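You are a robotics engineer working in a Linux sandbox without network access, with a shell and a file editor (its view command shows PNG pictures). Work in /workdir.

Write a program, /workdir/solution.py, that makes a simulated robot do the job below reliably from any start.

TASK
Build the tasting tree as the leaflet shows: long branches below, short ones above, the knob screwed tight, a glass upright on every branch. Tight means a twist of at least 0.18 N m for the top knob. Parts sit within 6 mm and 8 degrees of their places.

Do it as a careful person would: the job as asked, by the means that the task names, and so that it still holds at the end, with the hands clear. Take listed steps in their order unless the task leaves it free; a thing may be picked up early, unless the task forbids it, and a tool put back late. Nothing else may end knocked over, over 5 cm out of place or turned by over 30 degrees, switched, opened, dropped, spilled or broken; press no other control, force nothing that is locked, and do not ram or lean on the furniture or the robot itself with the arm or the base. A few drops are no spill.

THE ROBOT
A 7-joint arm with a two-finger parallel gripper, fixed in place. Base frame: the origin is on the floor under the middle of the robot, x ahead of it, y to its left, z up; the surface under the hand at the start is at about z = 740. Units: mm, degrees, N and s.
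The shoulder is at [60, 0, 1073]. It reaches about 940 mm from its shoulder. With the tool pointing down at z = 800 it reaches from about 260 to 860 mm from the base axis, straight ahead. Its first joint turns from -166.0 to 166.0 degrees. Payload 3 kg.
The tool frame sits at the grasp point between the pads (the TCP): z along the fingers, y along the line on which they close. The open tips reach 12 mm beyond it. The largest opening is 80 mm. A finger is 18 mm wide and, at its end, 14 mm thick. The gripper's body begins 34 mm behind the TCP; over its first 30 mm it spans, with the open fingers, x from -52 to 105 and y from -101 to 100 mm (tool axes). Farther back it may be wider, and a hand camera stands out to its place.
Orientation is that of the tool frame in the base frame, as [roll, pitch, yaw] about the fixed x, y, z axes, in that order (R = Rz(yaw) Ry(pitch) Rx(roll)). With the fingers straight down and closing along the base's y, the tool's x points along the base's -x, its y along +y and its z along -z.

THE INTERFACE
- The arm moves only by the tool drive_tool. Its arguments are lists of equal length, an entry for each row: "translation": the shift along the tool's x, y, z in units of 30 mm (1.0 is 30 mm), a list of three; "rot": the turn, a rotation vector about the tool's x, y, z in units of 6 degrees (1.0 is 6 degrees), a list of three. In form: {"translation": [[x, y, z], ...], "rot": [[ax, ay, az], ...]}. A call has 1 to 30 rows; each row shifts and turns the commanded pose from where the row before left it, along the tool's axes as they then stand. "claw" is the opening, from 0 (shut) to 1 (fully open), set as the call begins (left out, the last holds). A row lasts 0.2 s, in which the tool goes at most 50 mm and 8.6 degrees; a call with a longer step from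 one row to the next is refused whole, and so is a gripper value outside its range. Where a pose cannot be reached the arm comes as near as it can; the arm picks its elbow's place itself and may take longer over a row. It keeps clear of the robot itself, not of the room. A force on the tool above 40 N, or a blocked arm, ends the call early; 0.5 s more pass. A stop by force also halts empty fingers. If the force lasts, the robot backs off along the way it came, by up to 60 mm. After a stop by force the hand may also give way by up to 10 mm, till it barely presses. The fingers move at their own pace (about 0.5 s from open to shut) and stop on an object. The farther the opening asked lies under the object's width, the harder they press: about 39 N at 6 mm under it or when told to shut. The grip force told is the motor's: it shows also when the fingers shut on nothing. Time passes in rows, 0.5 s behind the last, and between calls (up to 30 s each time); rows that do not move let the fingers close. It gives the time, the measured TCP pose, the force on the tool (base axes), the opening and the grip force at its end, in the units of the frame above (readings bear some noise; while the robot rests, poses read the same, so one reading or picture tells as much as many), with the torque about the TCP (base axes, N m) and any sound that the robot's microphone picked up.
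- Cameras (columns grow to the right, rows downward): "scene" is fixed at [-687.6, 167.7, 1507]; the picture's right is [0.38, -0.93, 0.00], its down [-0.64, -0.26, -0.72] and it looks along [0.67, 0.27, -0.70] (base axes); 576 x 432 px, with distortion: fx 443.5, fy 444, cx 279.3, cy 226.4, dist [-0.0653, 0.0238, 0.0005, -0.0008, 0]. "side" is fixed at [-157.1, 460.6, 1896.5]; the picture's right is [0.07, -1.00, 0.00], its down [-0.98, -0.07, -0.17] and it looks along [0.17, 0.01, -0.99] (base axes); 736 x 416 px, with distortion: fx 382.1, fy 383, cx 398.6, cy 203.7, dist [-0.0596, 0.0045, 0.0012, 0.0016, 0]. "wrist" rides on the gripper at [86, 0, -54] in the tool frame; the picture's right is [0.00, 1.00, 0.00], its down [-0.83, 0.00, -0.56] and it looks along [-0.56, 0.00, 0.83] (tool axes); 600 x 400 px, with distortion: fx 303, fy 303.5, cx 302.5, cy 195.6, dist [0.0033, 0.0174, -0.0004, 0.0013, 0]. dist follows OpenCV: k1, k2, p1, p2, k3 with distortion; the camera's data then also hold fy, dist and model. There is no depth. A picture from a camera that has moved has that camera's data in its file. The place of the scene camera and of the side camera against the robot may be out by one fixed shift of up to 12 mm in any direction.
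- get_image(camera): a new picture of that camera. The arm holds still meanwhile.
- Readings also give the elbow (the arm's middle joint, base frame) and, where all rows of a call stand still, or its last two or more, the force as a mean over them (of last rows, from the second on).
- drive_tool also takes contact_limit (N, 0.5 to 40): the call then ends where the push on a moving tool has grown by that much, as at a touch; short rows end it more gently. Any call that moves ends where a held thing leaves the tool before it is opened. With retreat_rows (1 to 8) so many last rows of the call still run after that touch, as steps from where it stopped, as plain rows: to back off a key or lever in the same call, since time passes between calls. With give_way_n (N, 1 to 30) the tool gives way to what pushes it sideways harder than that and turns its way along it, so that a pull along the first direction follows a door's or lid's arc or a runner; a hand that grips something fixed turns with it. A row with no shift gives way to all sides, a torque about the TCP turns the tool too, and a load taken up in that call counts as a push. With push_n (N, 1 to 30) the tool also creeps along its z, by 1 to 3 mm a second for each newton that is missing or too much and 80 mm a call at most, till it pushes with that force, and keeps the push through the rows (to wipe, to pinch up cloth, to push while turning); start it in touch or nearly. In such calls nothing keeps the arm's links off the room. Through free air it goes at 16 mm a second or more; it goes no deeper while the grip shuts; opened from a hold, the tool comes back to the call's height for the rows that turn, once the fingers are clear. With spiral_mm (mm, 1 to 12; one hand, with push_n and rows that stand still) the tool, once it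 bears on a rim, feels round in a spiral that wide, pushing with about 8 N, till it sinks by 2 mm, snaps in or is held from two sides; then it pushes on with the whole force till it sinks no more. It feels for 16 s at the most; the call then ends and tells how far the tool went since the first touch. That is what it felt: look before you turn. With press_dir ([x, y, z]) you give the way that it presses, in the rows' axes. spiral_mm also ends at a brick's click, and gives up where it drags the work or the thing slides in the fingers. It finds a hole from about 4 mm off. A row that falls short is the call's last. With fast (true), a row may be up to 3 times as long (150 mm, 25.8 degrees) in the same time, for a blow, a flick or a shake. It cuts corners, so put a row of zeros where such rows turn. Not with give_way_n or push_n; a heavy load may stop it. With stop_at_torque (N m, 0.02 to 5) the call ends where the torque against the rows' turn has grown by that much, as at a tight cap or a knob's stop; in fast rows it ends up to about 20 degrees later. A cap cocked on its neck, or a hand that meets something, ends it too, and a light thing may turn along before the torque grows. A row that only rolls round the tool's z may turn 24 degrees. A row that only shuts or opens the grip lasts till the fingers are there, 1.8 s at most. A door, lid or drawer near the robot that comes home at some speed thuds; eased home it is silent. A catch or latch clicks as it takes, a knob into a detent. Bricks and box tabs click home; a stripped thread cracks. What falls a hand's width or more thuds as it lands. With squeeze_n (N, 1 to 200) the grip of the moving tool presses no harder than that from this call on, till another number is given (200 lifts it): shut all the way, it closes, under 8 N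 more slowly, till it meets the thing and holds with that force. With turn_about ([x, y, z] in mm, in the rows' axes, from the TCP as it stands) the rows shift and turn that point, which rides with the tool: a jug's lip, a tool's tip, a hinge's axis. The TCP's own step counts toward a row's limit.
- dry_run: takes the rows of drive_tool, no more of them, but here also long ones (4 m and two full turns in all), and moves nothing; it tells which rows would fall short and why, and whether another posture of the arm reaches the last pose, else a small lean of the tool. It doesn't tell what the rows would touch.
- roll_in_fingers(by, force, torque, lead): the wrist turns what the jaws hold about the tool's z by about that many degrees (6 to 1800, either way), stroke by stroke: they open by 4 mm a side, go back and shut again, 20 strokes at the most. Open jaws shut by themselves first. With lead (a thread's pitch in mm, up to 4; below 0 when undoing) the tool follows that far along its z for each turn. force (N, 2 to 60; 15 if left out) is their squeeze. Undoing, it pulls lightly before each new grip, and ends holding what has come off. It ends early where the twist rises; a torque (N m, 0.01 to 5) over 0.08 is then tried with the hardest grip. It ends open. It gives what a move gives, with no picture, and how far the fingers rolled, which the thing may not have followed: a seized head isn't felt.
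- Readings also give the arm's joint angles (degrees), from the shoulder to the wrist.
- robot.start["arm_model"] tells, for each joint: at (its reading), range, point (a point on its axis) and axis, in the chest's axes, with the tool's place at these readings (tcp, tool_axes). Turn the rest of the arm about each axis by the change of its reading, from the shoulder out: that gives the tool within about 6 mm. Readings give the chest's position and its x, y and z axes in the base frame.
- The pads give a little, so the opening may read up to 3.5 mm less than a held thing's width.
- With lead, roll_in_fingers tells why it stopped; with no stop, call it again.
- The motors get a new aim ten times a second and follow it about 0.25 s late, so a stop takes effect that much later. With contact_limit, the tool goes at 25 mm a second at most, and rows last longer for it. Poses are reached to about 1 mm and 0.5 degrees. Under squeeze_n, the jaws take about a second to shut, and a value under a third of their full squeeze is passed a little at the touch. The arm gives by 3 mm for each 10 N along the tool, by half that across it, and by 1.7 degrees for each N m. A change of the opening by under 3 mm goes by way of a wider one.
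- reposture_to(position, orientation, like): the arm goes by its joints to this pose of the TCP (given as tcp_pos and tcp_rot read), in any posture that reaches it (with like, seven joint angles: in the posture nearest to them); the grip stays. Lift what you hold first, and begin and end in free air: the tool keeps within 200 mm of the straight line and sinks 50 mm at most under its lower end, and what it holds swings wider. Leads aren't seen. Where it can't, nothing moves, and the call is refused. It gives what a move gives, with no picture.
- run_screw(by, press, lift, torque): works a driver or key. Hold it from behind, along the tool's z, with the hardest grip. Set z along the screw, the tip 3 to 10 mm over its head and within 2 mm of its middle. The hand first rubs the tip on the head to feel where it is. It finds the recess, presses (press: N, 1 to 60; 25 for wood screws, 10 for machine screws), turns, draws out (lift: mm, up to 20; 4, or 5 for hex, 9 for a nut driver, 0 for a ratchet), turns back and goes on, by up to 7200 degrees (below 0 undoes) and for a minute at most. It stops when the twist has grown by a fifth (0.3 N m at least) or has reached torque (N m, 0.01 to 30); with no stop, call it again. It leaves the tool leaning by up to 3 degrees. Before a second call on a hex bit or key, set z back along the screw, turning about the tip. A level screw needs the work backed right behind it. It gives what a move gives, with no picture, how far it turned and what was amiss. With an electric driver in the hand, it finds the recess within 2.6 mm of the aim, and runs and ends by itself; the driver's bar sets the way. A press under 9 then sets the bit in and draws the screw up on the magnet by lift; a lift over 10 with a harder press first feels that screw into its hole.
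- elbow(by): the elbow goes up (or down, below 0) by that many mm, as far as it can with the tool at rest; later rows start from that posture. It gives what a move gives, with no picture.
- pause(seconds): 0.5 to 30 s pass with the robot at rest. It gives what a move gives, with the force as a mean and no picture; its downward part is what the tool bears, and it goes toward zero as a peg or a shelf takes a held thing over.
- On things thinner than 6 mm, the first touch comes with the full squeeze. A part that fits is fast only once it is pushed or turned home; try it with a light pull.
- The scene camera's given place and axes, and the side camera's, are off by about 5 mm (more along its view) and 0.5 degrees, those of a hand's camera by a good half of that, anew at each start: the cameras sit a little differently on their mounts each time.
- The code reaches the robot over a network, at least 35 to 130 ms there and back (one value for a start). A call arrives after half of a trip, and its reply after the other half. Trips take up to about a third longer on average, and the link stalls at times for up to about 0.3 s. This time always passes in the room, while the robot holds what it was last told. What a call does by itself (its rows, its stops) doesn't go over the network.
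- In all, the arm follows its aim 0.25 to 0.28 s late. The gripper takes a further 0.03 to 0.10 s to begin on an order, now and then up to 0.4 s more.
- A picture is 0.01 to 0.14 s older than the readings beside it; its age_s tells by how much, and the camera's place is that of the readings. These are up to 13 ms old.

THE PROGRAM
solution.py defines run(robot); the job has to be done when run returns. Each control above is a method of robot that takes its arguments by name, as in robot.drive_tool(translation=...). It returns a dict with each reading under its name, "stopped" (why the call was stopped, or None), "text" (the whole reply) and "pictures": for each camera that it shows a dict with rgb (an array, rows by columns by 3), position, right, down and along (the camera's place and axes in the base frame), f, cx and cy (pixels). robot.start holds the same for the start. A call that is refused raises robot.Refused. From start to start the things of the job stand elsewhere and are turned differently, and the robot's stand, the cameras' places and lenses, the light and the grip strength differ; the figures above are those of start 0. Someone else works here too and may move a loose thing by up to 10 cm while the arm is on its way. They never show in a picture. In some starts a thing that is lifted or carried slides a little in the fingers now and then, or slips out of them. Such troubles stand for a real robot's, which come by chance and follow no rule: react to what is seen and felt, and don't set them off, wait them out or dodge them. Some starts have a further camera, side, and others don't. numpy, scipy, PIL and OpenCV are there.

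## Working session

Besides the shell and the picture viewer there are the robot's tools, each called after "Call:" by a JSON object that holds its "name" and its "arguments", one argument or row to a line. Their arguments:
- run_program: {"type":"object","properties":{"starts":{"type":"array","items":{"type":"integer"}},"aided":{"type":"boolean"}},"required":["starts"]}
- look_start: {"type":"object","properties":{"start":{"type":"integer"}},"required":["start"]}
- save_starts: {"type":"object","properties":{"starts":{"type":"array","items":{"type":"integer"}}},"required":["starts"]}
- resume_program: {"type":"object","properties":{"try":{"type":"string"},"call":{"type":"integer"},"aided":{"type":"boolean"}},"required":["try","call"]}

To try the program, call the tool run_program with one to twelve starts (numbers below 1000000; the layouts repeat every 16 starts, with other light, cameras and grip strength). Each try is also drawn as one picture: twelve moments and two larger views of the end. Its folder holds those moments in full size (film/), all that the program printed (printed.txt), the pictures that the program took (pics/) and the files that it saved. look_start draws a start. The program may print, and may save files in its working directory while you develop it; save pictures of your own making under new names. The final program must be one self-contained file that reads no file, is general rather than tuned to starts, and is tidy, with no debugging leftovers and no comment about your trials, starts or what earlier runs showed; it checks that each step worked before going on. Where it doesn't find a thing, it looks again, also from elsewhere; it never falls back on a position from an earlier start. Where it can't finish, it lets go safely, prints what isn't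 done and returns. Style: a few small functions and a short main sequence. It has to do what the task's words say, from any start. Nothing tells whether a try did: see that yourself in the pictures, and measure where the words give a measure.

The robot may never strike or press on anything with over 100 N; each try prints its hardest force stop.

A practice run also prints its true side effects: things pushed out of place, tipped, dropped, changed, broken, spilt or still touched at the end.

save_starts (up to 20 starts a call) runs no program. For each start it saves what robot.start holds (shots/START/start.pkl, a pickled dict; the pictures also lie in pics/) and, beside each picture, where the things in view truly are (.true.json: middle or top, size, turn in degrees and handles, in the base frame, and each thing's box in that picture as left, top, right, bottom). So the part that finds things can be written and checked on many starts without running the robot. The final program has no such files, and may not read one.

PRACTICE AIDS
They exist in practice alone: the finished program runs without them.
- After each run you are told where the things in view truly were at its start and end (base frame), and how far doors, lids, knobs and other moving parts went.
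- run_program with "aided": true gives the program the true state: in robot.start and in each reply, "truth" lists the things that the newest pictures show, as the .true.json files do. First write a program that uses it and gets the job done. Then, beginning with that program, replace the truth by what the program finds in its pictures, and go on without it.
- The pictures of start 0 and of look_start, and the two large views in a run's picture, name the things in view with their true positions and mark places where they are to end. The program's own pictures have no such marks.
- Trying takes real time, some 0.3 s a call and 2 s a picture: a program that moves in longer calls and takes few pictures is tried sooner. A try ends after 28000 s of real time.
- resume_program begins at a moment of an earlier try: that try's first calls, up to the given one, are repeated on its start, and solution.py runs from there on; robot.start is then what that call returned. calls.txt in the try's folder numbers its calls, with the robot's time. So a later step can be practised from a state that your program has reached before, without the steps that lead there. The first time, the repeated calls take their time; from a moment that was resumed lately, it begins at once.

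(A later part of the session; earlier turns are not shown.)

```bash
cd /workdir; ls; cat mk.sh; cat flt.sh; wc -l src/*.py
```

```text
__pycache__
d1.py
d2.py
d3.py
dev.py
dev2.py
devlog.py
devtail.py
e1.py
e2.py
e3.py
e4.py
ed.py
flt.sh
freeze.sh
geo.py
h1.py
ik.py
jl.py
k1.py
k2.py
k3.py
k4.py
last.sh
lib.py
m1.py
m2.py
m3.py
meas.py
mk.sh
mont.py
par1.pkl
par2.pkl
pics
reach.py
rp.py
runs
s1.py
s2.py
s3.py
shots
shots.sh
showlog.py
sim.py
simlib.py
simrun.py
simsrc
slip.py
solution.py
src
src_old1
src_old2
src_old3
src_old4
src_old5
src_old6
src_old7
src_old8
st1.py
start0
t.py
t1.py
t10.py
t11.py
t12.py
t13.py
t14.py
t15.py
t16.py
t17.py
t18.py
t2.py
t3.py
t4.py
t7.py
t8.py
t9.py
times.py
top.py
v
x.py
x_drop.py
x_inj.py
x_map.py
x_push.py
x_scen.py
x_side.py
x_sq.py
x_sw.py
#!/bin/bash
# builds solution.py from the sources: "final" strips the development lines; otherwise the dev tail and experiment files are added
cd /workdir; python - "$@" <<'P'
import glob,sys
parts=[open(f).read().rstrip('\n') for f in sorted(glob.glob('src/[a-y]_*.py'))]
if sys.argv[1:]==['final']: parts=['\n'.join(l for l in p.split('\n') if not l.endswith('#dev')) for p in parts]
else: parts+=[open(f).read() for f in ['devtail.py']+sys.argv[1:]]
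open('solution.py','w').write('\n\n\n'.join(parts)+'\n')
P
python -m py_compile solution.py
#!/bin/bash
grep -v "^  refit\|^  inhand\|^pushed\|^shut\|^  kinds\|tree under\|^roll\|^  torque\|^  twist\|^set down\|^  unwind" runs/$1/printed.txt | cut -c1-${2:-170} | awk '/^CK/{printf "%s@%s ",$2,$4;next}{print}'
  291 src/a_geometry.py
  173 src/b_vision.py
  260 src/b_vision2.py
  132 src/c_arm.py
  155 src/d_plan.py
  258 src/e_cell.py
  180 src/f_choose.py
  310 src/g_steps.py
  127 src/h_main.py
 1886 total
```

```bash
cd /workdir; cat src/h_main.py; cat src/g_steps.py
```

```text
# ---------------------------------------------------------------- the job

MOST_SETBACKS = 10


def make_way(cell, part, seats, grips):
    """Parks a loose part that is in the way of bringing this one to some seats; tells whether one was moved."""
    plan = make_plan(cell, part, seats, grips, [])
    return bool(plan) and any(park(cell, other, (part.at, seats[plan.index][:3, 3]))
                              for other in blockers(part, plan, seats[plan.index], cell.others(part)))


def clear_away(cell, part):
    """Parks a part, and before it what is in the way of that; tells whether it was moved."""
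    while not park(cell, part):
        if not any(make_way(cell, part, seats, grips) for seats, grips in parkings(cell, part)):
            return False
    return True


def stand_up(cell, part):
    """Brings a fallen part nearer to standing upright on the table; tells whether there was a way to do that."""
    if not lying(part):
        return clear_away(cell, part)
    if part.kind in ROUND and clear_away(cell, part):
        return True
    stroke, spot = pushing_stroke(cell, part, cell.others(part))
    if stroke:
        push(cell, part, stroke, spot)
        return True
    stroke, _ = pushing_stroke(cell, part, [])
    return any(park(cell, other, [part.at]) for other in cell.others(part)
               if any(Room([other], "short branch").cost(hand) == np.inf for hand in stroke))


def advance(cell):
    """Puts the next part on the tree, or else clears the way for it."""
    places = cell.due()
    kind = places[0].kind
    seats = [raised(cell.tree.pose @ place.seat, HANDLING[kind].stop) for place in places]
    parts = sorted((part for part in cell.loose if part.kind == kind), key=lambda p: distance(p.pose, cell.tree.pose))
    urgent = [part for part in parts if len(parts) > 1 and crowded_out(cell, part, as_last=True)]
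    if any(clear_away(cell, part) for part in urgent[1:]):
        return
    for part in sorted(parts, key=lambda part: part not in urgent):
        plan = make_plan(cell, part, seats, mounting_grips(part), cell.others(part))
        if plan:
            mount(cell, part, places[plan.index], plan)
        if plan or part in urgent and clear_away(cell, part):
            return
    if not any(make_way(cell, part, seats, mounting_grips(part)) or clear_away(cell, part) for part in parts):
        raise Impasse("found no %s that can be brought to the tree" % kind)


def clear_hand(cell):
    """Puts back what is still in the hand, opens it, and lifts it clear."""
    arm = cell.arm
    arm.rest(5)
    if cell.held and arm.opening > 3:
        set_down(cell, cell.origin)
    cell.held = None
    arm.rest(3, claw=min(arm.opening + 10, 80) / 80)
    arm.follow(legs(cell.climb(arm.aim, cell.level())))


def stand_all_up(cell):
    for _ in range(5):
        if not any(stand_up(cell, part) for part in list(cell.loose) if part.fallen):
            return


def make_room(cell):
    """Moves what the tree would grow over, or the foot if the tree has no room."""
    for part in list(cell.loose):
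        if not part.fallen and crowded_out(cell, part):
            clear_away(cell, part)
    stuck = [part for part in cell.loose if crowded_out(cell, part) and not can_grip(cell, part, cell.tree.pose)]
    if not cell.places(True) and (stuck or hemmed_in(cell, cell.tree.pose)):
        way = way_to_room(cell, stuck)
        if way is not None:
            shift_foot(cell, way)
            make_room(cell)


def build(cell):
    """Looks at everything afresh, does the steps that are left, and inspects the tree."""
    clear_hand(cell)
    cell.unwind()
    cell.survey()
    cell.doubted = None
    print([p.kind[0] for p in cell.loose])  #dev
    stand_all_up(cell)
    make_room(cell)
    while cell.due():
        save(cell)  #dev
        knob = next((place for place in cell.places(True) if place.kind == "knob"), None)
        if knob and not cell.tight:
            tighten(cell, knob)
        else:
            advance(cell)
    cell.inspect()
    if cell.due():
        raise Trouble("a glass is no longer in its place")


def give_up(cell):
    try:
        clear_hand(cell)
    except (Trouble, cell.robot.Refused) as trouble:
        print("The hand could not be cleared: %s." % trouble)
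    left = collections.Counter(place.kind for place in cell.places(False))
    notes = ["%d x %s not in place" % (count, kind) for kind, count in left.items()]
    print("Not done: %s." % ("; ".join(notes + ["the knob is not tight"] * (not cell.tight)) or "the last inspection"))


def run(robot):
    robot = devlog.Rec(robot)  #dev
    cell, setbacks = Cell(robot), collections.Counter()
    while max(setbacks.values(), default=0) < MOST_SETBACKS:
        try:
            build(cell)
            print("The tree is built, with the knob tight and a glass on every branch.")
            return
        except (Trouble, robot.Refused) as trouble:
            print("Setback: %s." % trouble)
            setbacks[len(cell.places(True))] += 3 if isinstance(trouble, Impasse) else 1
    give_up(cell)
# ---------------------------------------------------------------- handling parts

PITCH, TWIST, ROLL_FROM = 1.25, 0.26, 150.0


def check_hold(arm, kind):
    if abs(arm.opening - HANDLING[kind].width) > 4.5:
        raise Trouble("the %s is not between the fingers" % kind)


def check_grip(cell, view):
    """Takes the held part's pose in the fingers from a picture; it may have slid or swung there."""
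    kind, rated = cell.held.kind, []
    check_hold(cell.arm, kind)
    shape = Shape([Placed(SHAPES[kind], inverse(cell.grip))])
    slides = mesh(12, 1.0, np.array([[0, 0, 1.0], view.hand[:3, 0] / 2])) - [0, 0, 9]
    for swings in ([], [0], range(-36, 37, 3)):
        held = Part(kind, view.hand, shape)
        if swings:
            scan(held, [view], [], slides, [shift(ry=angle) for angle in swings])
        fit(held, [view], play=(3, 0.5, 3, 0.5, 4, 1), reaches=(8, 6, 4, 3, 2))
        score = support(held, [view])[0]
        moved = distance(held.pose, view.hand) + np.linalg.norm(turn_of(inverse(view.hand) @ held.pose))
        rated.append((score - 0.003 * moved - 0.015 * bool(swings), score, held.pose @ inverse(cell.grip)))
        print("   hyp", len(swings), round(score, 2), round(moved, 1))  #dev
        if rated[0][1] > 0.6:
            break
    _, score, pose = max(rated, key=lambda rating: rating[0])
    trace("inhand", cell.held, Part(kind, pose), [view], [])  #dev
    if score < 0.35:
        raise Trouble("the %s is not seen in the fingers" % kind)
    cell.held.pose, cell.grip = pose, inverse(pose) @ view.hand


def align(arm, goal):
    """Steps up to a pose till the hand stands there well."""
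    for _ in range(3):
        if not arm.move(goal, 4.0, still=2, contact_limit=6):
            raise Trouble("the hand met something")
        if np.linalg.norm((arm.pose - goal)[:2, 3]) < 0.9:
            return


def reach_for(cell, part, grip):
    """Brings the open fingers round a part, after a look at it from close by; gives the hand's goal."""
    arm = cell.arm
    if not cell.travel(backed(part.pose @ grip, HOVER), claw=HANDLING[part.kind].opening / 80):
        raise Trouble("the %s is out of reach" % part.kind)
    views = [cell.look()]
    if not cell.refit(part, views) or part.kind in DISH_AT and is_other_length(part, views, cell.besides(part)):
        raise Trouble("the %s is not where it was" % part.kind)
    goal = part.pose @ grip
    if not arm.follow(glide(arm.aim, backed(goal, 35), 5.0, ease=False)
                      + glide(backed(goal, 35), goal, 5.0, ease=False) + [goal], contact_limit=4):
        raise Trouble("the hand met something on its way to the %s" % part.kind)
    return goal


def pick(cell, part, plan):
    arm = cell.arm
    cell.doubted, part.pose = part, plan.pick
    goal = reach_for(cell, part, plan.grip)
    arm.shut(GENTLE_SQUEEZE if part.kind == "glass" else FULL_SQUEEZE)
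    tell(cell, "shut", goal)  #dev
    check_hold(arm, part.kind)
    cell.loose.remove(part)
    cell.held, cell.grip, cell.origin = part, inverse(part.pose) @ arm.pose, goal
    cell.grip[:3, 3] -= cell.grip[:3, 1] * (cell.grip[:3, 1] @ (cell.grip - plan.grip)[:3, 3])
    if not arm.move(raised(arm.aim, 20), 5.0, contact_limit=8):
        cell.held = None
        raise Trouble("the %s did not come up" % part.kind)
    cell.doubted = None
    check_hold(arm, part.kind)


def back_off(arm):
    arm.follow(glide(arm.aim, backed(arm.aim, 20), 5.0, ease=False)
               + glide(backed(arm.aim, 20), backed(arm.aim, HOVER), 15.0))


def release(cell):
    cell.arm.rest(4, claw=HANDLING[cell.held.kind].opening / 80)
    cell.held = None
    back_off(cell.arm)


def set_down(cell, goal):
    """Stands the held part on the table, where the hand's pose for that is about known."""
    arm = cell.arm
    if not cell.travel(raised(goal, 85)):
        raise Trouble("the place for the %s is out of reach" % cell.held.kind)
    if arm.move(raised(goal, 8), 5.0, contact_limit=4):
        arm.move(raised(goal, -8), 1.5, contact_limit=3)
    tell(cell, "set down", goal)  #dev
    release(cell)


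def move_to(cell, part, seat, plan):
    print("Moving a %s to a free spot." % part.kind)
    pick(cell, part, plan)
    if part.fallen:
        check_grip(cell, cell.look_from(raised(seat @ cell.grip, 85)))
    set_down(cell, seat @ cell.grip)
    part.pose, part.fallen, part.parked = seat, tilt_of(seat) > 45, part.parked + 1
    cell.loose.append(part)
    if not cell.refit(part, [cell.look()]):
        raise Trouble("the %s did not stay where it was put" % part.kind)


def park(cell, part, away_from=()):
    """Puts a loose part on a free spot of the table; tells whether there was a way to do that."""
    for seats, grips in parkings(cell, part, away_from):
        plan = make_plan(cell, part, seats, grips, cell.others(part))
        if plan:
            move_to(cell, part, seats[plan.index] @ plan.turn, plan)
            return True
    return False


def push(cell, part, stroke, spot):
    """Pushes a lying part that cannot be gripped as it is towards a spot, and sees how it has come to lie."""
    print("Pushing a lying %s." % part.kind)
    arm = cell.arm
    if not cell.travel(backed(stroke[0], HOVER), claw=0.0):
        raise Trouble("the %s is out of reach" % part.kind)
    stroke = [arm.aim] + stroke
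    arm.follow([pose for a, b in zip(stroke, stroke[1:]) for pose in glide(a, b, 5.0, ease=False)], contact_limit=8)
    tell(cell, "tipped", stroke[-1])  #dev
    back_off(arm)
    cell.loose.remove(part)
    cell.examine(spot)


def shift_foot(cell, way):
    """Carries the bare foot by its rod, just off the table."""
    arm, foot, grip = cell.arm, cell.tree, HANDLING["foot"].grips[0]
    options = ranked(Room(cell.besides(foot), "foot"), "foot", [foot.pose], grip)
    if not options:
        raise Trouble("the foot cannot be gripped")
    print("Moving the foot to where the tree has room.")
    start = reach_for(cell, foot, options[0][2] @ grip)
    arm.shut()
    check_hold(arm, "foot")
    end = shift(*way) @ start
    if arm.follow(glide(start, raised(start, 12), 2.0) + [shift(*way * t) @ raised(start, 12)
                                                          for t in np.linspace(0, 1, 20)]):
        tell(cell, "carried", end)  #dev
        arm.move(raised(end, -5), 1.5, contact_limit=12)
    tell(cell, "foot down", end)  #dev
    arm.rest(4, claw=HANDLING["foot"].opening / 80)
    back_off(arm)
    foot.pose = shift(*way) @ foot.pose
    cell.inspect()


def look_at_tree(cell, hand):
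    """From beside the pose, where the held part hides little, checks the grip and the tree's place."""
    room = Room([cell.leaflet])
    sides = [within_reach(at_height(hand, cell.level()) @ shift(y=side)) for side in (-125, 125)]
    view = cell.look_from(min(sides, key=lambda side: room.cost(side) + distance(side, cell.arm.aim) / 100))
    check_grip(cell, view)
    known = cell.tree.pose
    if not cell.refit(cell.tree, [view], 8.0):
        raise Trouble("the tree is not where it was")
    if distance(cell.tree.pose, known) < 2 and abs(turn_of(inverse(known) @ cell.tree.pose)[2]) < 1.5:
        cell.tree.pose = known


def way_left(cell, seat):
    """How far the held part has yet to go down."""
    return (cell.arm.pose @ inverse(cell.grip) - seat)[2, 3] - HANDLING[cell.held.kind].stop


def press_down(cell, seat, limit):
    """Sets the held part upright where it is, and presses it down, giving way to the sides."""
    arm, kind = cell.arm, cell.held.kind
    upright = seat @ shift(ry=-0.7 * (kind in DISH_AT))
    upright[:3, 3] = (arm.aim @ inverse(cell.grip))[:3, 3]
    end = at_height(upright, seat[2, 3] + HANDLING[kind].stop - 4)
    poses = glide(upright @ cell.grip, end @ cell.grip, HANDLING[kind].creep, ease=False)
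    arm.follow(poses + poses[-1:], give_way_n=1, contact_limit=limit)
    tell(cell, "pushed", seat @ cell.grip)  #dev
    check_hold(arm, kind)


def push_home(cell, seat):
    """Pushes the held part down, feeling for the hole where it gets no farther; tells whether it is home."""
    arm, way = cell.arm, HANDLING[cell.held.kind]
    height, spirals = np.inf, 0 if cell.held.kind == "glass" else 2
    for limit in (4, 6, 6, 6, 6, 6):
        press_down(cell, seat, limit)
        stuck = way_left(cell, seat) > height - 6
        if way_left(cell, seat) < (min(4.5, (way.entry - way.stop) / 2) if stuck else 2.2):
            return True
        if stuck and not spirals:
            return False
        if stuck:
            spirals -= 1
            arm.rest(5, 1.0, push_n=4, spiral_mm=4, press_dir=(-arm.aim[2, :3]).tolist())
            tell(cell, "spiral", seat @ cell.grip)  #dev
        height = way_left(cell, seat)
        if np.linalg.norm((arm.pose @ inverse(cell.grip) - seat)[:2, 3]) > 7:
            return False
        if height < 2.2:
            return True
    return False


def has_room(cell, seat):
    """Whether the hand, as it now holds the part, can bring it all the way to its seat."""
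    kind = cell.held.kind
    return Room([cell.leaflet, cell.tree], kind).gap(raised(seat @ cell.grip, HANDLING[kind].stop)) > 0


def insert(cell, seat):
    """Pushes the held part home; a branch may swing in the fingers and jam, so it is looked at and pushed on."""
    for _ in range(3):
        if not push_home(cell, seat):
            return False
        if cell.held.kind not in DISH_AT:
            return True
        check_grip(cell, cell.look())
        print("  way left %.1f" % way_left(cell, seat))  #dev
        if way_left(cell, seat) < 3.8:
            return True
        if way_left(cell, seat) > 12 or not has_room(cell, seat):
            return False
    return False


def lower(cell, seat):
    """Brings the held part down on its seat, or else up again; tells whether it is home."""
    arm, kind = cell.arm, cell.held.kind
    entry = HANDLING[kind].entry
    if not has_room(cell, seat):
        raise Trouble("the %s has moved too far in the fingers" % kind)
    if not cell.travel(raised(seat @ cell.grip, max(cell.level() - (seat @ cell.grip)[2, 3], entry + 8))):
        raise Trouble("the place of the %s is out of reach" % kind)
    if not arm.move(raised(seat @ cell.grip, entry + 8), 5.0, contact_limit=5):
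        raise Trouble("the %s met something over the tree" % kind)
    view = cell.look()
    check_grip(cell, view)
    print("  tree under the hand %.2f/%d" % support(cell.tree, [view], [cell.held]))  #dev
    if support(cell.tree, [view], [cell.held])[0] < 0.25:
        raise Trouble("the tree is not under the hand")
    align(arm, raised(seat @ cell.grip, entry + 4))
    if insert(cell, seat):
        return True
    arm.move(raised(arm.aim, seat[2, 3] + entry + 8 - (arm.aim @ inverse(cell.grip))[2, 3]), 3.0)
    return False


def mount(cell, part, place, plan):
    """Fetches a part, puts it in its place on the tree, and checks that it sits there."""
    pick(cell, part, plan)
    for _ in range(3):
        look_at_tree(cell, cell.tree.pose @ place.seat @ plan.turn @ cell.grip)
        if lower(cell, cell.tree.pose @ place.seat @ plan.turn):
            release(cell)
            if not cell.check(place, [cell.look()]):
                raise Trouble("the %s does not sit in its place" % part.kind)
            return
    raise Trouble("the %s would not go in" % part.kind)


def takes_twist(arm):
    """Whether the knob, turned slowly in the hardest grip, stands up to the twist that counts as tight."""
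    arm.shut(trust=1.0)
    check_hold(arm, "knob")
    start = arm.pose  #dev
    print("  torque", arm.reply["torque"])  #dev
    arm.follow([arm.aim @ shift(rz=0.4 * row) for row in range(1, 31)], stop_at_torque=TWIST)
    print("  twist", arm.reply["torque"], arm.reply["stopped"], six(inverse(start) @ arm.pose), arm.reply["text"][-200:])  #dev
    return "torque" in (arm.reply["stopped"] or "")


def roll_tight(cell):
    """Starts the gripped knob on its thread, and rolls it down; tells whether it has become tight."""
    arm = cell.arm
    arm.follow([arm.aim @ shift(rz=min(7.5 * row, 60)) for row in range(1, 11)], 1.0, push_n=4, stop_at_torque=0.1)
    for _ in range(6):
        tell(cell, "roll", cell.tree.pose)  #dev
        arm.note(cell.robot.roll_in_fingers(by=1080, force=15, lead=PITCH, torque=TWIST))
        tell(cell, "roll end", cell.tree.pose)  #dev
        why = arm.reply["stopped"]
        if why and "twist" not in why:
            return False
        if why and takes_twist(arm):
            return True
    return False


def tighten(cell, place):
    """Screws down the knob that stands on the stud, and checks that it has gone down."""
    arm, seat = cell.arm, raised(cell.tree.pose @ place.seat, KNOB_TRAVEL)
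    goal = hand_at((seat @ HANDLING["knob"].grips[0])[:3, 3], azimuth(seat) + ROLL_FROM)
    cell.unwind(ROLL_FROM)
    if not cell.travel(backed(goal, 40), claw=0.6):
        raise Trouble("the knob on the tree is out of reach")
    if not cell.check(place, [cell.look()]):
        raise Trouble("the knob is not on the stud")
    align(arm, goal)
    arm.shut()
    check_hold(arm, "knob")
    cell.tight = roll_tight(cell)
    tell(cell, "rolled", cell.tree.pose)  #dev
    arm.rest(4, 1.0, claw=0.55)
    back_off(arm)
    if not (cell.check(place, [cell.look()]) and cell.tight):
        raise Trouble("the knob is not screwed down tight")
```

```bash
cd /workdir; cat src/d_plan.py src/f_choose.py
```

```text
# ---------------------------------------------------------------- room for the hand

PALM = [Box((-24, 24), (-102, 102), (-34, -60)), Box((-32, 32), (-104, 104), (-60, -125)),
        Box((-53, -24), (-17, 17), (-36, -80)), Box((74, 106), (-15, 15), (-45, -84)),
        Box((24, 80), (-7, 7), (-62, -100)), Box((-45, 45), (-45, 45), (-100, -270)),
        Box((-30, 30), (-92, 92), (-105, -165))]
FOREARM = Box((-55, 390), (-85, 85), (-52, 52))
UPPER_ARM_LENGTH, FOREARM_LENGTH = 326.6, 392.8
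HOVER, LEAST_GAP = 60.0, 2.0
LOW_TOP, HIGH_TOP = TABLE_Z + 150, TABLE_Z + 295


def forearm_of(hand):
    """The forearm's frame, from the wrist towards the elbow, and the reach that the arm has to spare."""
    shoulder, back = np.r_[SHOULDER, SHOULDER_Z], apply(hand, [0, 0, -210])
    inward = shoulder - back - hand[:3, 2] * ((shoulder - back) @ hand[:3, 2])
    wrist = back + 88 * inward / np.linalg.norm(inward)
    span = np.linalg.norm(shoulder - wrist)
    bend = np.arccos(min((span ** 2 + FOREARM_LENGTH ** 2 - UPPER_ARM_LENGTH ** 2) / (2 * span * FOREARM_LENGTH), 1))
    rise = np.degrees(bend + np.arcsin((shoulder - wrist)[2] / span))
    frame = shift(*wrist, rz=bearing(shoulder - wrist)) @ shift(ry=-rise)
    return frame, UPPER_ARM_LENGTH + FOREARM_LENGTH - span


def past_mast(forearm):
    """By how much the arm has swung too far for its elbow to keep off the robot's camera mast."""
    elbow = apply(forearm, [FOREARM_LENGTH, 0, 0])
    return max(azimuth(forearm) - np.interp(elbow[2], (1340, 1390), (140, 111)), 0)


def within_reach(hand):
    """The pose, drawn in if the arm would be stretched, and swung back from the mast."""
    while forearm_of(hand)[1] < 8:
        hand = shift(*(SHOULDER - hand[:2, 3]) / 200) @ hand
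    return shift(*SHOULDER, rz=-past_mast(forearm_of(hand)[0])) @ shift(*-SHOULDER) @ hand


class Room:
    """The free space that some parts leave for the wide open hand, or for the hand as it grips a kind of part."""

    def __init__(self, parts, kind=None):
        pads = fingers(HANDLING[kind].opening, HANDLING[kind].width) if kind else fingers(80)
        self.cloud = np.vstack([part.cloud for part in parts])
        self.boxes = np.array([(box.frame[:3, 3], box.half) for box in PALM + pads])
        self.corners, self.tips = (np.vstack([box.corners for box in some]) for some in (PALM, pads))

    def gap(self, hand):
        x, y, z = local = hand[:3, :3].T @ (self.cloud - hand[:3, 3]).T
        near = local[:, (np.abs(x - 25) < 100) & (np.abs(y) < 125) & (z < 30), None]
        outside = np.maximum(np.abs(near - self.boxes[:, 0].T[:, None]) - self.boxes[:, 1].T[:, None], 0)
        high = self.cloud[self.cloud[:, 2] > hand[2, 3] + 40]
        return min(np.sqrt((outside ** 2).sum(0).min(initial=400)), apply(hand, self.corners)[:, 2].min() - TABLE_Z,
                   FOREARM.gap(apply(inverse(forearm_of(hand)[0]), high)).min(initial=99) - 5)

    def gap_round(self, kind, pose):
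        local = apply(inverse(pose), self.cloud)
        return SHAPES[kind].gap(local[np.abs(local).max(1) < 140]).min(initial=30)

    def gap_over(self, kind, pose):
        """The least gap round a part that is lifted straight up from a pose."""
        return min(self.gap_round(kind, raised(pose, height)) for height in range(10, 200, 12))

    def cost(self, hand, top=LOW_TOP):
        """How awkward a pose is, with the way back from it and the way up to a height; infinite if it cannot be."""
        hover, gap = backed(hand, HOVER), 30
        if apply(hand, self.tips)[:, 2].min() < TABLE_Z or abs(hand[2, 1]) > 0.6:
            return np.inf
        forearms = [forearm_of(pose) for pose in (hand, hover, at_height(hand, top))]
        spare, crook = np.min([(spare, -frame[:3, 2] @ hand[:3, 2]) for frame, spare in forearms], axis=0)
        mast = max(past_mast(forearm_of(at_height(pose, max(pose[2, 3], LOW_TOP)))[0]) for pose in (hand, hover))
        if spare < 0 or crook < -0.2 or mast > 4:
            return np.inf
        for pose in [hand, backed(hand, 25), hover] + [raised(hand, by) for by in (25, 70, 125)] + [raised(hover, 55)]:
            gap = min(gap, self.gap(pose))
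            if gap < LEAST_GAP:
                return np.inf
        turn = abs(wrist_turn(hand) - 50)
        return (0.25 * max(14 - gap, 0) ** 2 + turn / 40 + max(turn - 145, 0) / 3 + max(30 - spare, 0) / 3
                + 25 * max(0.35 - crook, 0) + 20 * abs(hand[2, 1]) + mast + past_mast(forearms[-1][0]) / 4)


# ---------------------------------------------------------------- the leaflet's steps

class Handling(NamedTuple):
    grips: list      # hand poses in the part's frame, the best first
    turns: range     # the turns about its upright that leave the part the same
    width: float     # between the pads
    opening: float   # of the fingers on their way to and from the part
    entry: float     # how high over its seat the part first meets the tree
    creep: float     # mm a row, from there down
    stop: float = 0  # how high over its seat the hand's way down ends
    pace: float = 38  # mm a row, while it is carried


def grips(point, headings, leans=(0, 10, -12, 20, -24, 30, -36, 40, -48, 50, -60)):
    return [hand_at(point, heading, lean) for lean in leans for heading in headings]


def bar_grips(*spots):
    return [grip for x, z in spots for grip in grips((x, 0, z), (180, 0))]


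ANY_TURN = range(0, 360, 15)
HANDLING = {
    "foot": Handling(grips((0, 0, 150), [45]), range(0, 360, 90), 7.3, 30, 0, 1.5),
    "long branch": Handling(bar_grips((45, 24), (52, 29), (30, 29)), range(1), 6, 20, 19, 1.1),
    "short branch": Handling(bar_grips((22, 26), (25, 29), (8, 29)), range(1), 6, 20, 19, 1.1),
    "sleeve": Handling(grips((0, 0, 64), [0]), ANY_TURN, 23, 46, 105, 3.0, 15, 25),
    "hub": Handling(grips((0, 0, 16), range(0, 90, 15)), range(0, 360, 90), 59, 80, 35, 1.5),
    "knob": Handling(grips((0, 0, 24), [0]), ANY_TURN, 27, 50, 11, 1.5, 6.5, 25),
    "glass": Handling(grips((0, 0, 60), [0]), ANY_TURN, 51, 70, 10, 1.5),
}
WAISTS = {"sleeve": (6, 0, 50), "knob": (4.5, 0, 25), "glass": (2, 0, 50)}
LEVEL_LEANS = ((0, -90), (180, 90), (0, -105), (180, 75), (0, -120), (180, 60), (180, 105), (0, -135), (180, 45))
RAISING_GRIPS = {kind: grips(point, [0], (-66, -74, -56)) for kind, point in WAISTS.items()}
LEVEL_GRIPS = {kind: [hand_at(point, heading, lean) for heading, lean in LEVEL_LEANS] for kind, point in WAISTS.items()}
LEVEL_GRIPS["sleeve"] += [raised(grip, by) for by in (10, -38) for grip in LEVEL_GRIPS["sleeve"]]
RIM_GRIPS = {kind: [turn @ hand_at((dish + 23.3, 0, z), heading, lean) for z, lean in ((17, 0), (19.5, -20))
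                    for turn in yaws((0, 120, -120, 30, -30, 90, -90, 60, -60), dish) for heading in (90, -90)]
             for kind, dish in DISH_AT.items()}
UPSIDE_DOWN_GRIPS = grips((4.5, 0, 20), [0], (-125, -135))
ON_ITS_SIDE = {"sleeve": shift(-35, 0, 11.9, ry=90), "knob": shift(-20, 0, 13.8, ry=90),
               "glass": shift(-40, 0, 19.1, ry=84.2)}


class Place:
    """Where a part belongs, in the foot's frame; `pose` is where it was seen once it is there."""

    def __init__(self, kind, offset, on=None):
        self.kind, self.offset, self.on, self.pose = kind, offset, on, None

    @property
    def seat(self):
        if self.on is None:
            return self.offset
        return (self.on.seat if self.on.pose is None else self.on.pose) @ self.offset


def leaflet_steps():
    """The places to be filled, step by step."""
    def branches(kind, level, on=None):
        return [Place(kind, shift(rz=90 * k) @ shift(SOCKET_RADIUS, 0, level - PEG), on) for k in range(4)]

    def glasses(branches):
        return [Place("glass", shift(DISH_AT[on.kind], 0, DISH_FLOOR), on) for on in branches]

    hub = Place("hub", shift(z=UPPER_HUB_TOP - 24, rz=45))
    long, short = branches("long branch", LOWER_HUB_TOP), branches("short branch", 24, hub)
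    return [long, [Place("sleeve", shift(z=LOWER_HUB_TOP))], [hub], [Place("knob", shift(z=UPPER_HUB_TOP))],
            short, glasses(long), glasses(short)]


def tree_shape(members):
    """The foot with parts on it, given as kinds with poses."""
    return Shape([Placed(SHAPES[kind], pose) for kind, pose in [("foot", np.eye(4))] + members])
# ---------------------------------------------------------------- choosing how to move a part

class Plan(NamedTuple):
    grip: np.ndarray   # the hand in the part's frame
    pick: np.ndarray   # the part's pose, in the like turn that goes with the grip
    index: int         # of the seat
    turn: np.ndarray   # of the part on that seat


def ranked(room, kind, poses, grip, top=LOW_TOP):
    """Costs, indices and turns of the poses at which a part can be held in a grip, the best first."""
    options = [(room.cost(pose @ turn @ grip, top), index, turn)
               for index, pose in enumerate(poses) for turn in yaws(HANDLING[kind].turns)]
    return sorted((option for option in options if option[0] < np.inf), key=lambda option: option[0])


def upside_down(part):
    return part.kind == "knob" and tilt_of(part.pose) > 120


def lying(part):
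    return tilt_of(part.pose) > 45


def grips_for(part):
    if upside_down(part):
        return UPSIDE_DOWN_GRIPS
    return RAISING_GRIPS[part.kind] if part.kind in ROUND and lying(part) else HANDLING[part.kind].grips


def mounting_grips(part):
    """On the tree a branch needs the camera outside."""
    return [grip for grip in grips_for(part) if not (part.kind in DISH_AT and grip[0, 0] < 0)]


def make_plan(cell, part, seats, grips, loose):
    """The easiest way to bring a part to one of some seats that avoids the loose parts given."""
    room, options = Room([cell.leaflet, cell.tree] + loose, part.kind), []
    taken = [bool(loose) and Room(loose).gap_round(part.kind, seat) < 5 for seat in seats]
    for rank, grip in enumerate(grips):
        picks = ranked(room, part.kind, [part.pose], grip)
        puts = picks and [put for put in ranked(room, part.kind, seats, grip, HIGH_TOP) if not taken[put[1]]]
        if puts:
            options.append((picks[0][0] + puts[0][0] + 6 * rank / len(grips), grip, picks, puts))
        if len(options) > 2 and min(option[0] for option in options) < 4:
            break
    cell.unwind()
    for _, grip, picks, puts in sorted(options, key=lambda option: option[0])[:8]:
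        for _, _, turn in (picks[::2] + picks[1::2])[:8]:
            hand = part.pose @ turn @ grip
            fetch = cell.climb(backed(hand, HOVER), cell.level())[::-1] + [hand, at_height(hand, LOW_TOP)]
            if cell.can_pass(fetch):
                for _, index, seated in puts[:6]:
                    goal = seats[index] @ seated @ grip
                    if cell.can_pass([fetch[-1], at_height(goal, HIGH_TOP), goal, backed(goal, HOVER)]):
                        return Plan(grip, part.pose @ turn, index, seated)
                break
    return None


def blockers(part, plan, seat, loose):
    """The loose parts that are in the way of a plan."""
    rooms = [(other, Room([other], part.kind)) for other in loose]
    return [other for other, room in rooms if room.gap_round(part.kind, seat) < 5
            or room.cost(plan.pick @ plan.grip) + room.cost(seat @ plan.turn @ plan.grip) == np.inf]


def crowded_out(cell, part, as_last=False):
    """Whether the tree would come too near a loose part, or leave no way to grip it as first or last of its kind."""
    places = list(itertools.chain(*cell.steps))
    own = [index for index, place in enumerate(places) if place.kind == part.kind]
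    whole, then = (Part("foot", cell.tree.pose, tree_shape([(place.kind, place.seat) for place in some]))
                   for some in (places, places[:own[-1] + 1 if as_last else own[0]]))
    room = Room([cell.leaflet, then], part.kind)
    if Room([whole]).gap_round(part.kind, part.pose) < 6 or room.gap_over(part.kind, part.pose) < 6:
        return True
    return not any(room.cost(part.pose @ turn @ grip) < 35
                   for grip in mounting_grips(part) for turn in yaws(HANDLING[part.kind].turns))


def hemmed_in(cell, pose):
    """Whether the leaflet or the arm's reach would keep the hand from some place of a tree at this pose."""
    members = []
    for step in cell.steps:
        kind = step[0].kind
        room = Room([cell.leaflet, Part("foot", pose, tree_shape(members))], kind)
        hands = [turn @ grip for grip in mounting_grips(Part(kind, pose)) for turn in yaws(HANDLING[kind].turns)
                 if grip[2, 2] < -0.85]
        for place in step:
            seat = raised(pose @ place.seat, HANDLING[kind].stop)
            if Room([cell.leaflet]).gap_over(kind, seat) < 3 or all(
                    room.cost(seat @ hand, HIGH_TOP) == np.inf for hand in hands):
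                return True
        members += [(kind, place.seat) for place in step]
    return False


def can_grip(cell, part, foot):
    room = Room([cell.leaflet, Part("foot", foot)], part.kind)
    return any(ranked(room, part.kind, [part.pose], grip) for grip in grips_for(part))


def way_to_room(cell, stuck):
    """The shortest free shift of the bare foot that gives room for the tree and to grip some parts, or None."""
    room, foot = Room(cell.besides(cell.tree)), cell.tree.pose
    for way in sorted(mesh(120, 15.0), key=np.linalg.norm):
        if (all(room.gap_round("foot", shift(*way * t) @ foot) > 4 for t in (0.25, 0.5, 0.75, 1))
                and inset(cell.table, (foot[:3, 3] + way)[None])[0] > 90
                and all(all(can_grip(cell, part, pose) for part in stuck) and not hemmed_in(cell, pose)
                        for pose in (shift(*way) @ foot, shift(*0.75 * way) @ foot))):
            return way
    return None


def free_spots(cell, part, away_from):
    """Roomy spots of the table, well away from some points and easy to reach, the best first; x points outwards."""
    spots = cell.table[:, :2]
    radius, angle = np.hypot(*(spots - SHOULDER).T), bearing((spots - SHOULDER).T)
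    room = KDTree(np.vstack([other.cloud[:, :2] for other in cell.besides(part)])).query(spots)[0]
    merit = np.minimum(room, 150) - 0.03 * np.hypot(*(spots - part.at[:2]).T) - 0.1 * np.abs(radius - 600)
    for point in (cell.tree.at, *away_from):
        merit -= np.maximum(270 - np.hypot(*(spots - point[:2]).T), 0)
    merit[(inset(cell.table, spots) < 75) | (radius < 370) | (radius > 740) | (angle > 118)] = -np.inf
    chosen = [merit.argmax()]
    for index in np.argsort(-merit):
        if merit[index] > merit.max() - 70 and room[index] > 60 and all(
                np.linalg.norm(spots[index] - spots[other]) > 55 for other in chosen):
            chosen.append(index)
    return [shift(*cell.table[index], rz=angle[index]) for index in chosen[:8]]


def parkings(cell, part, away_from=()):
    """Seats on a free spot with the grips for them: upright, or else on its side and handy to be stood up."""
    spots = free_spots(cell, part, away_from)
    if part.parked > 2:
        return []
    if part.kind in DISH_AT:
        middle = shift(-0.6 * DISH_AT[part.kind])
        seats = [spots[0] @ turn @ middle for turn in yaws(range(120, 361, 30))]
        return [(seats, grips_for(part)), (seats, RIM_GRIPS[part.kind])]
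    if not (part.kind in ROUND and lying(part)):
        return [(spots[:1], grips_for(part))]
    on_its_side = [spots[0] @ turn @ ON_ITS_SIDE[part.kind] for turn in yaws(range(-30, 181, 30))]
    if upside_down(part):
        return [(on_its_side, UPSIDE_DOWN_GRIPS)]
    return [(spots, grips_for(part))] + [(on_its_side[3:], LEVEL_GRIPS[part.kind])] * (not part.parked)


def tipping_line(cell, part):
    """Points for the fingertips that tip a flat part from its edge onto its base, and where it will then lie."""
    middle = apply(part.pose, [DISH_AT.get(part.kind, 0), 0, 6])
    frame = shift(*middle[:2], cell.tree.at[2], rz=bearing(part.pose[:3, 2]))
    return apply(frame, [(55, 0, 34), (15, 0, 48), (-25, 0, 48), (-62, 0, 48)]), part.cloud.mean(0) - 15 * frame[:3, 0]


def sliding_lines(cell, part, loose):
    """Points for the fingertips that slide or roll a lying round part to where it can be gripped, and that spot."""
    room, middle = Room([cell.leaflet, cell.tree] + loose, part.kind), part.cloud.mean(0)
    for length, turn in itertools.product((50, 100), range(0, 360, 30)):
        frame = shift(*middle, rz=bearing(part.pose[:3, 2]) + turn)
        poses = [shift(*frame[:3, 0] * length * share) @ part.pose for share in (0.25, 0.5, 0.75, 1)]
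        spot, cloud = apply(frame, [length, 0, 0]), apply(inverse(frame), part.cloud)
        if (inset(cell.table, spot[None])[0] > 80 and all(room.gap_round(part.kind, pose) > -3 for pose in poses)
                and any(ranked(room, part.kind, poses[-1:], grip) for grip in LEVEL_GRIPS[part.kind])):
            for side in (0, cloud[:, 1].min() + 8, cloud[:, 1].max() - 8):
                tail = cloud[np.abs(cloud[:, 1] - side) < 25, 0].min()
                yield apply(frame, [(x, side, 6) for x in np.linspace(tail - 28, tail - 12 + length, 4)]), spot


def pushing_stroke(cell, part, loose):
    """The way for the shut fingers that pushes a lying part, clear of the loose parts given, and the part's spot."""
    room = Room([cell.leaflet, cell.tree] + loose, "short branch")
    for points, spot in sliding_lines(cell, part, loose) if part.kind in ROUND else [tipping_line(cell, part)]:
        strokes = [[hand_at(point, bearing(points[0] - points[-1]) + turn, lean) for point in points]
                   for lean in (0, -20, 20, -40) for turn in range(0, 360, 45)]
        costs = [max(room.cost(hand) for hand in stroke) + index / 8 for index, stroke in enumerate(strokes)]
        for index in np.argsort(costs)[:4]:
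            if costs[index] < np.inf and cell.can_pass([at_height(strokes[index][0], cell.level())] + strokes[index]):
                return strokes[index], spot
    return [], None
```

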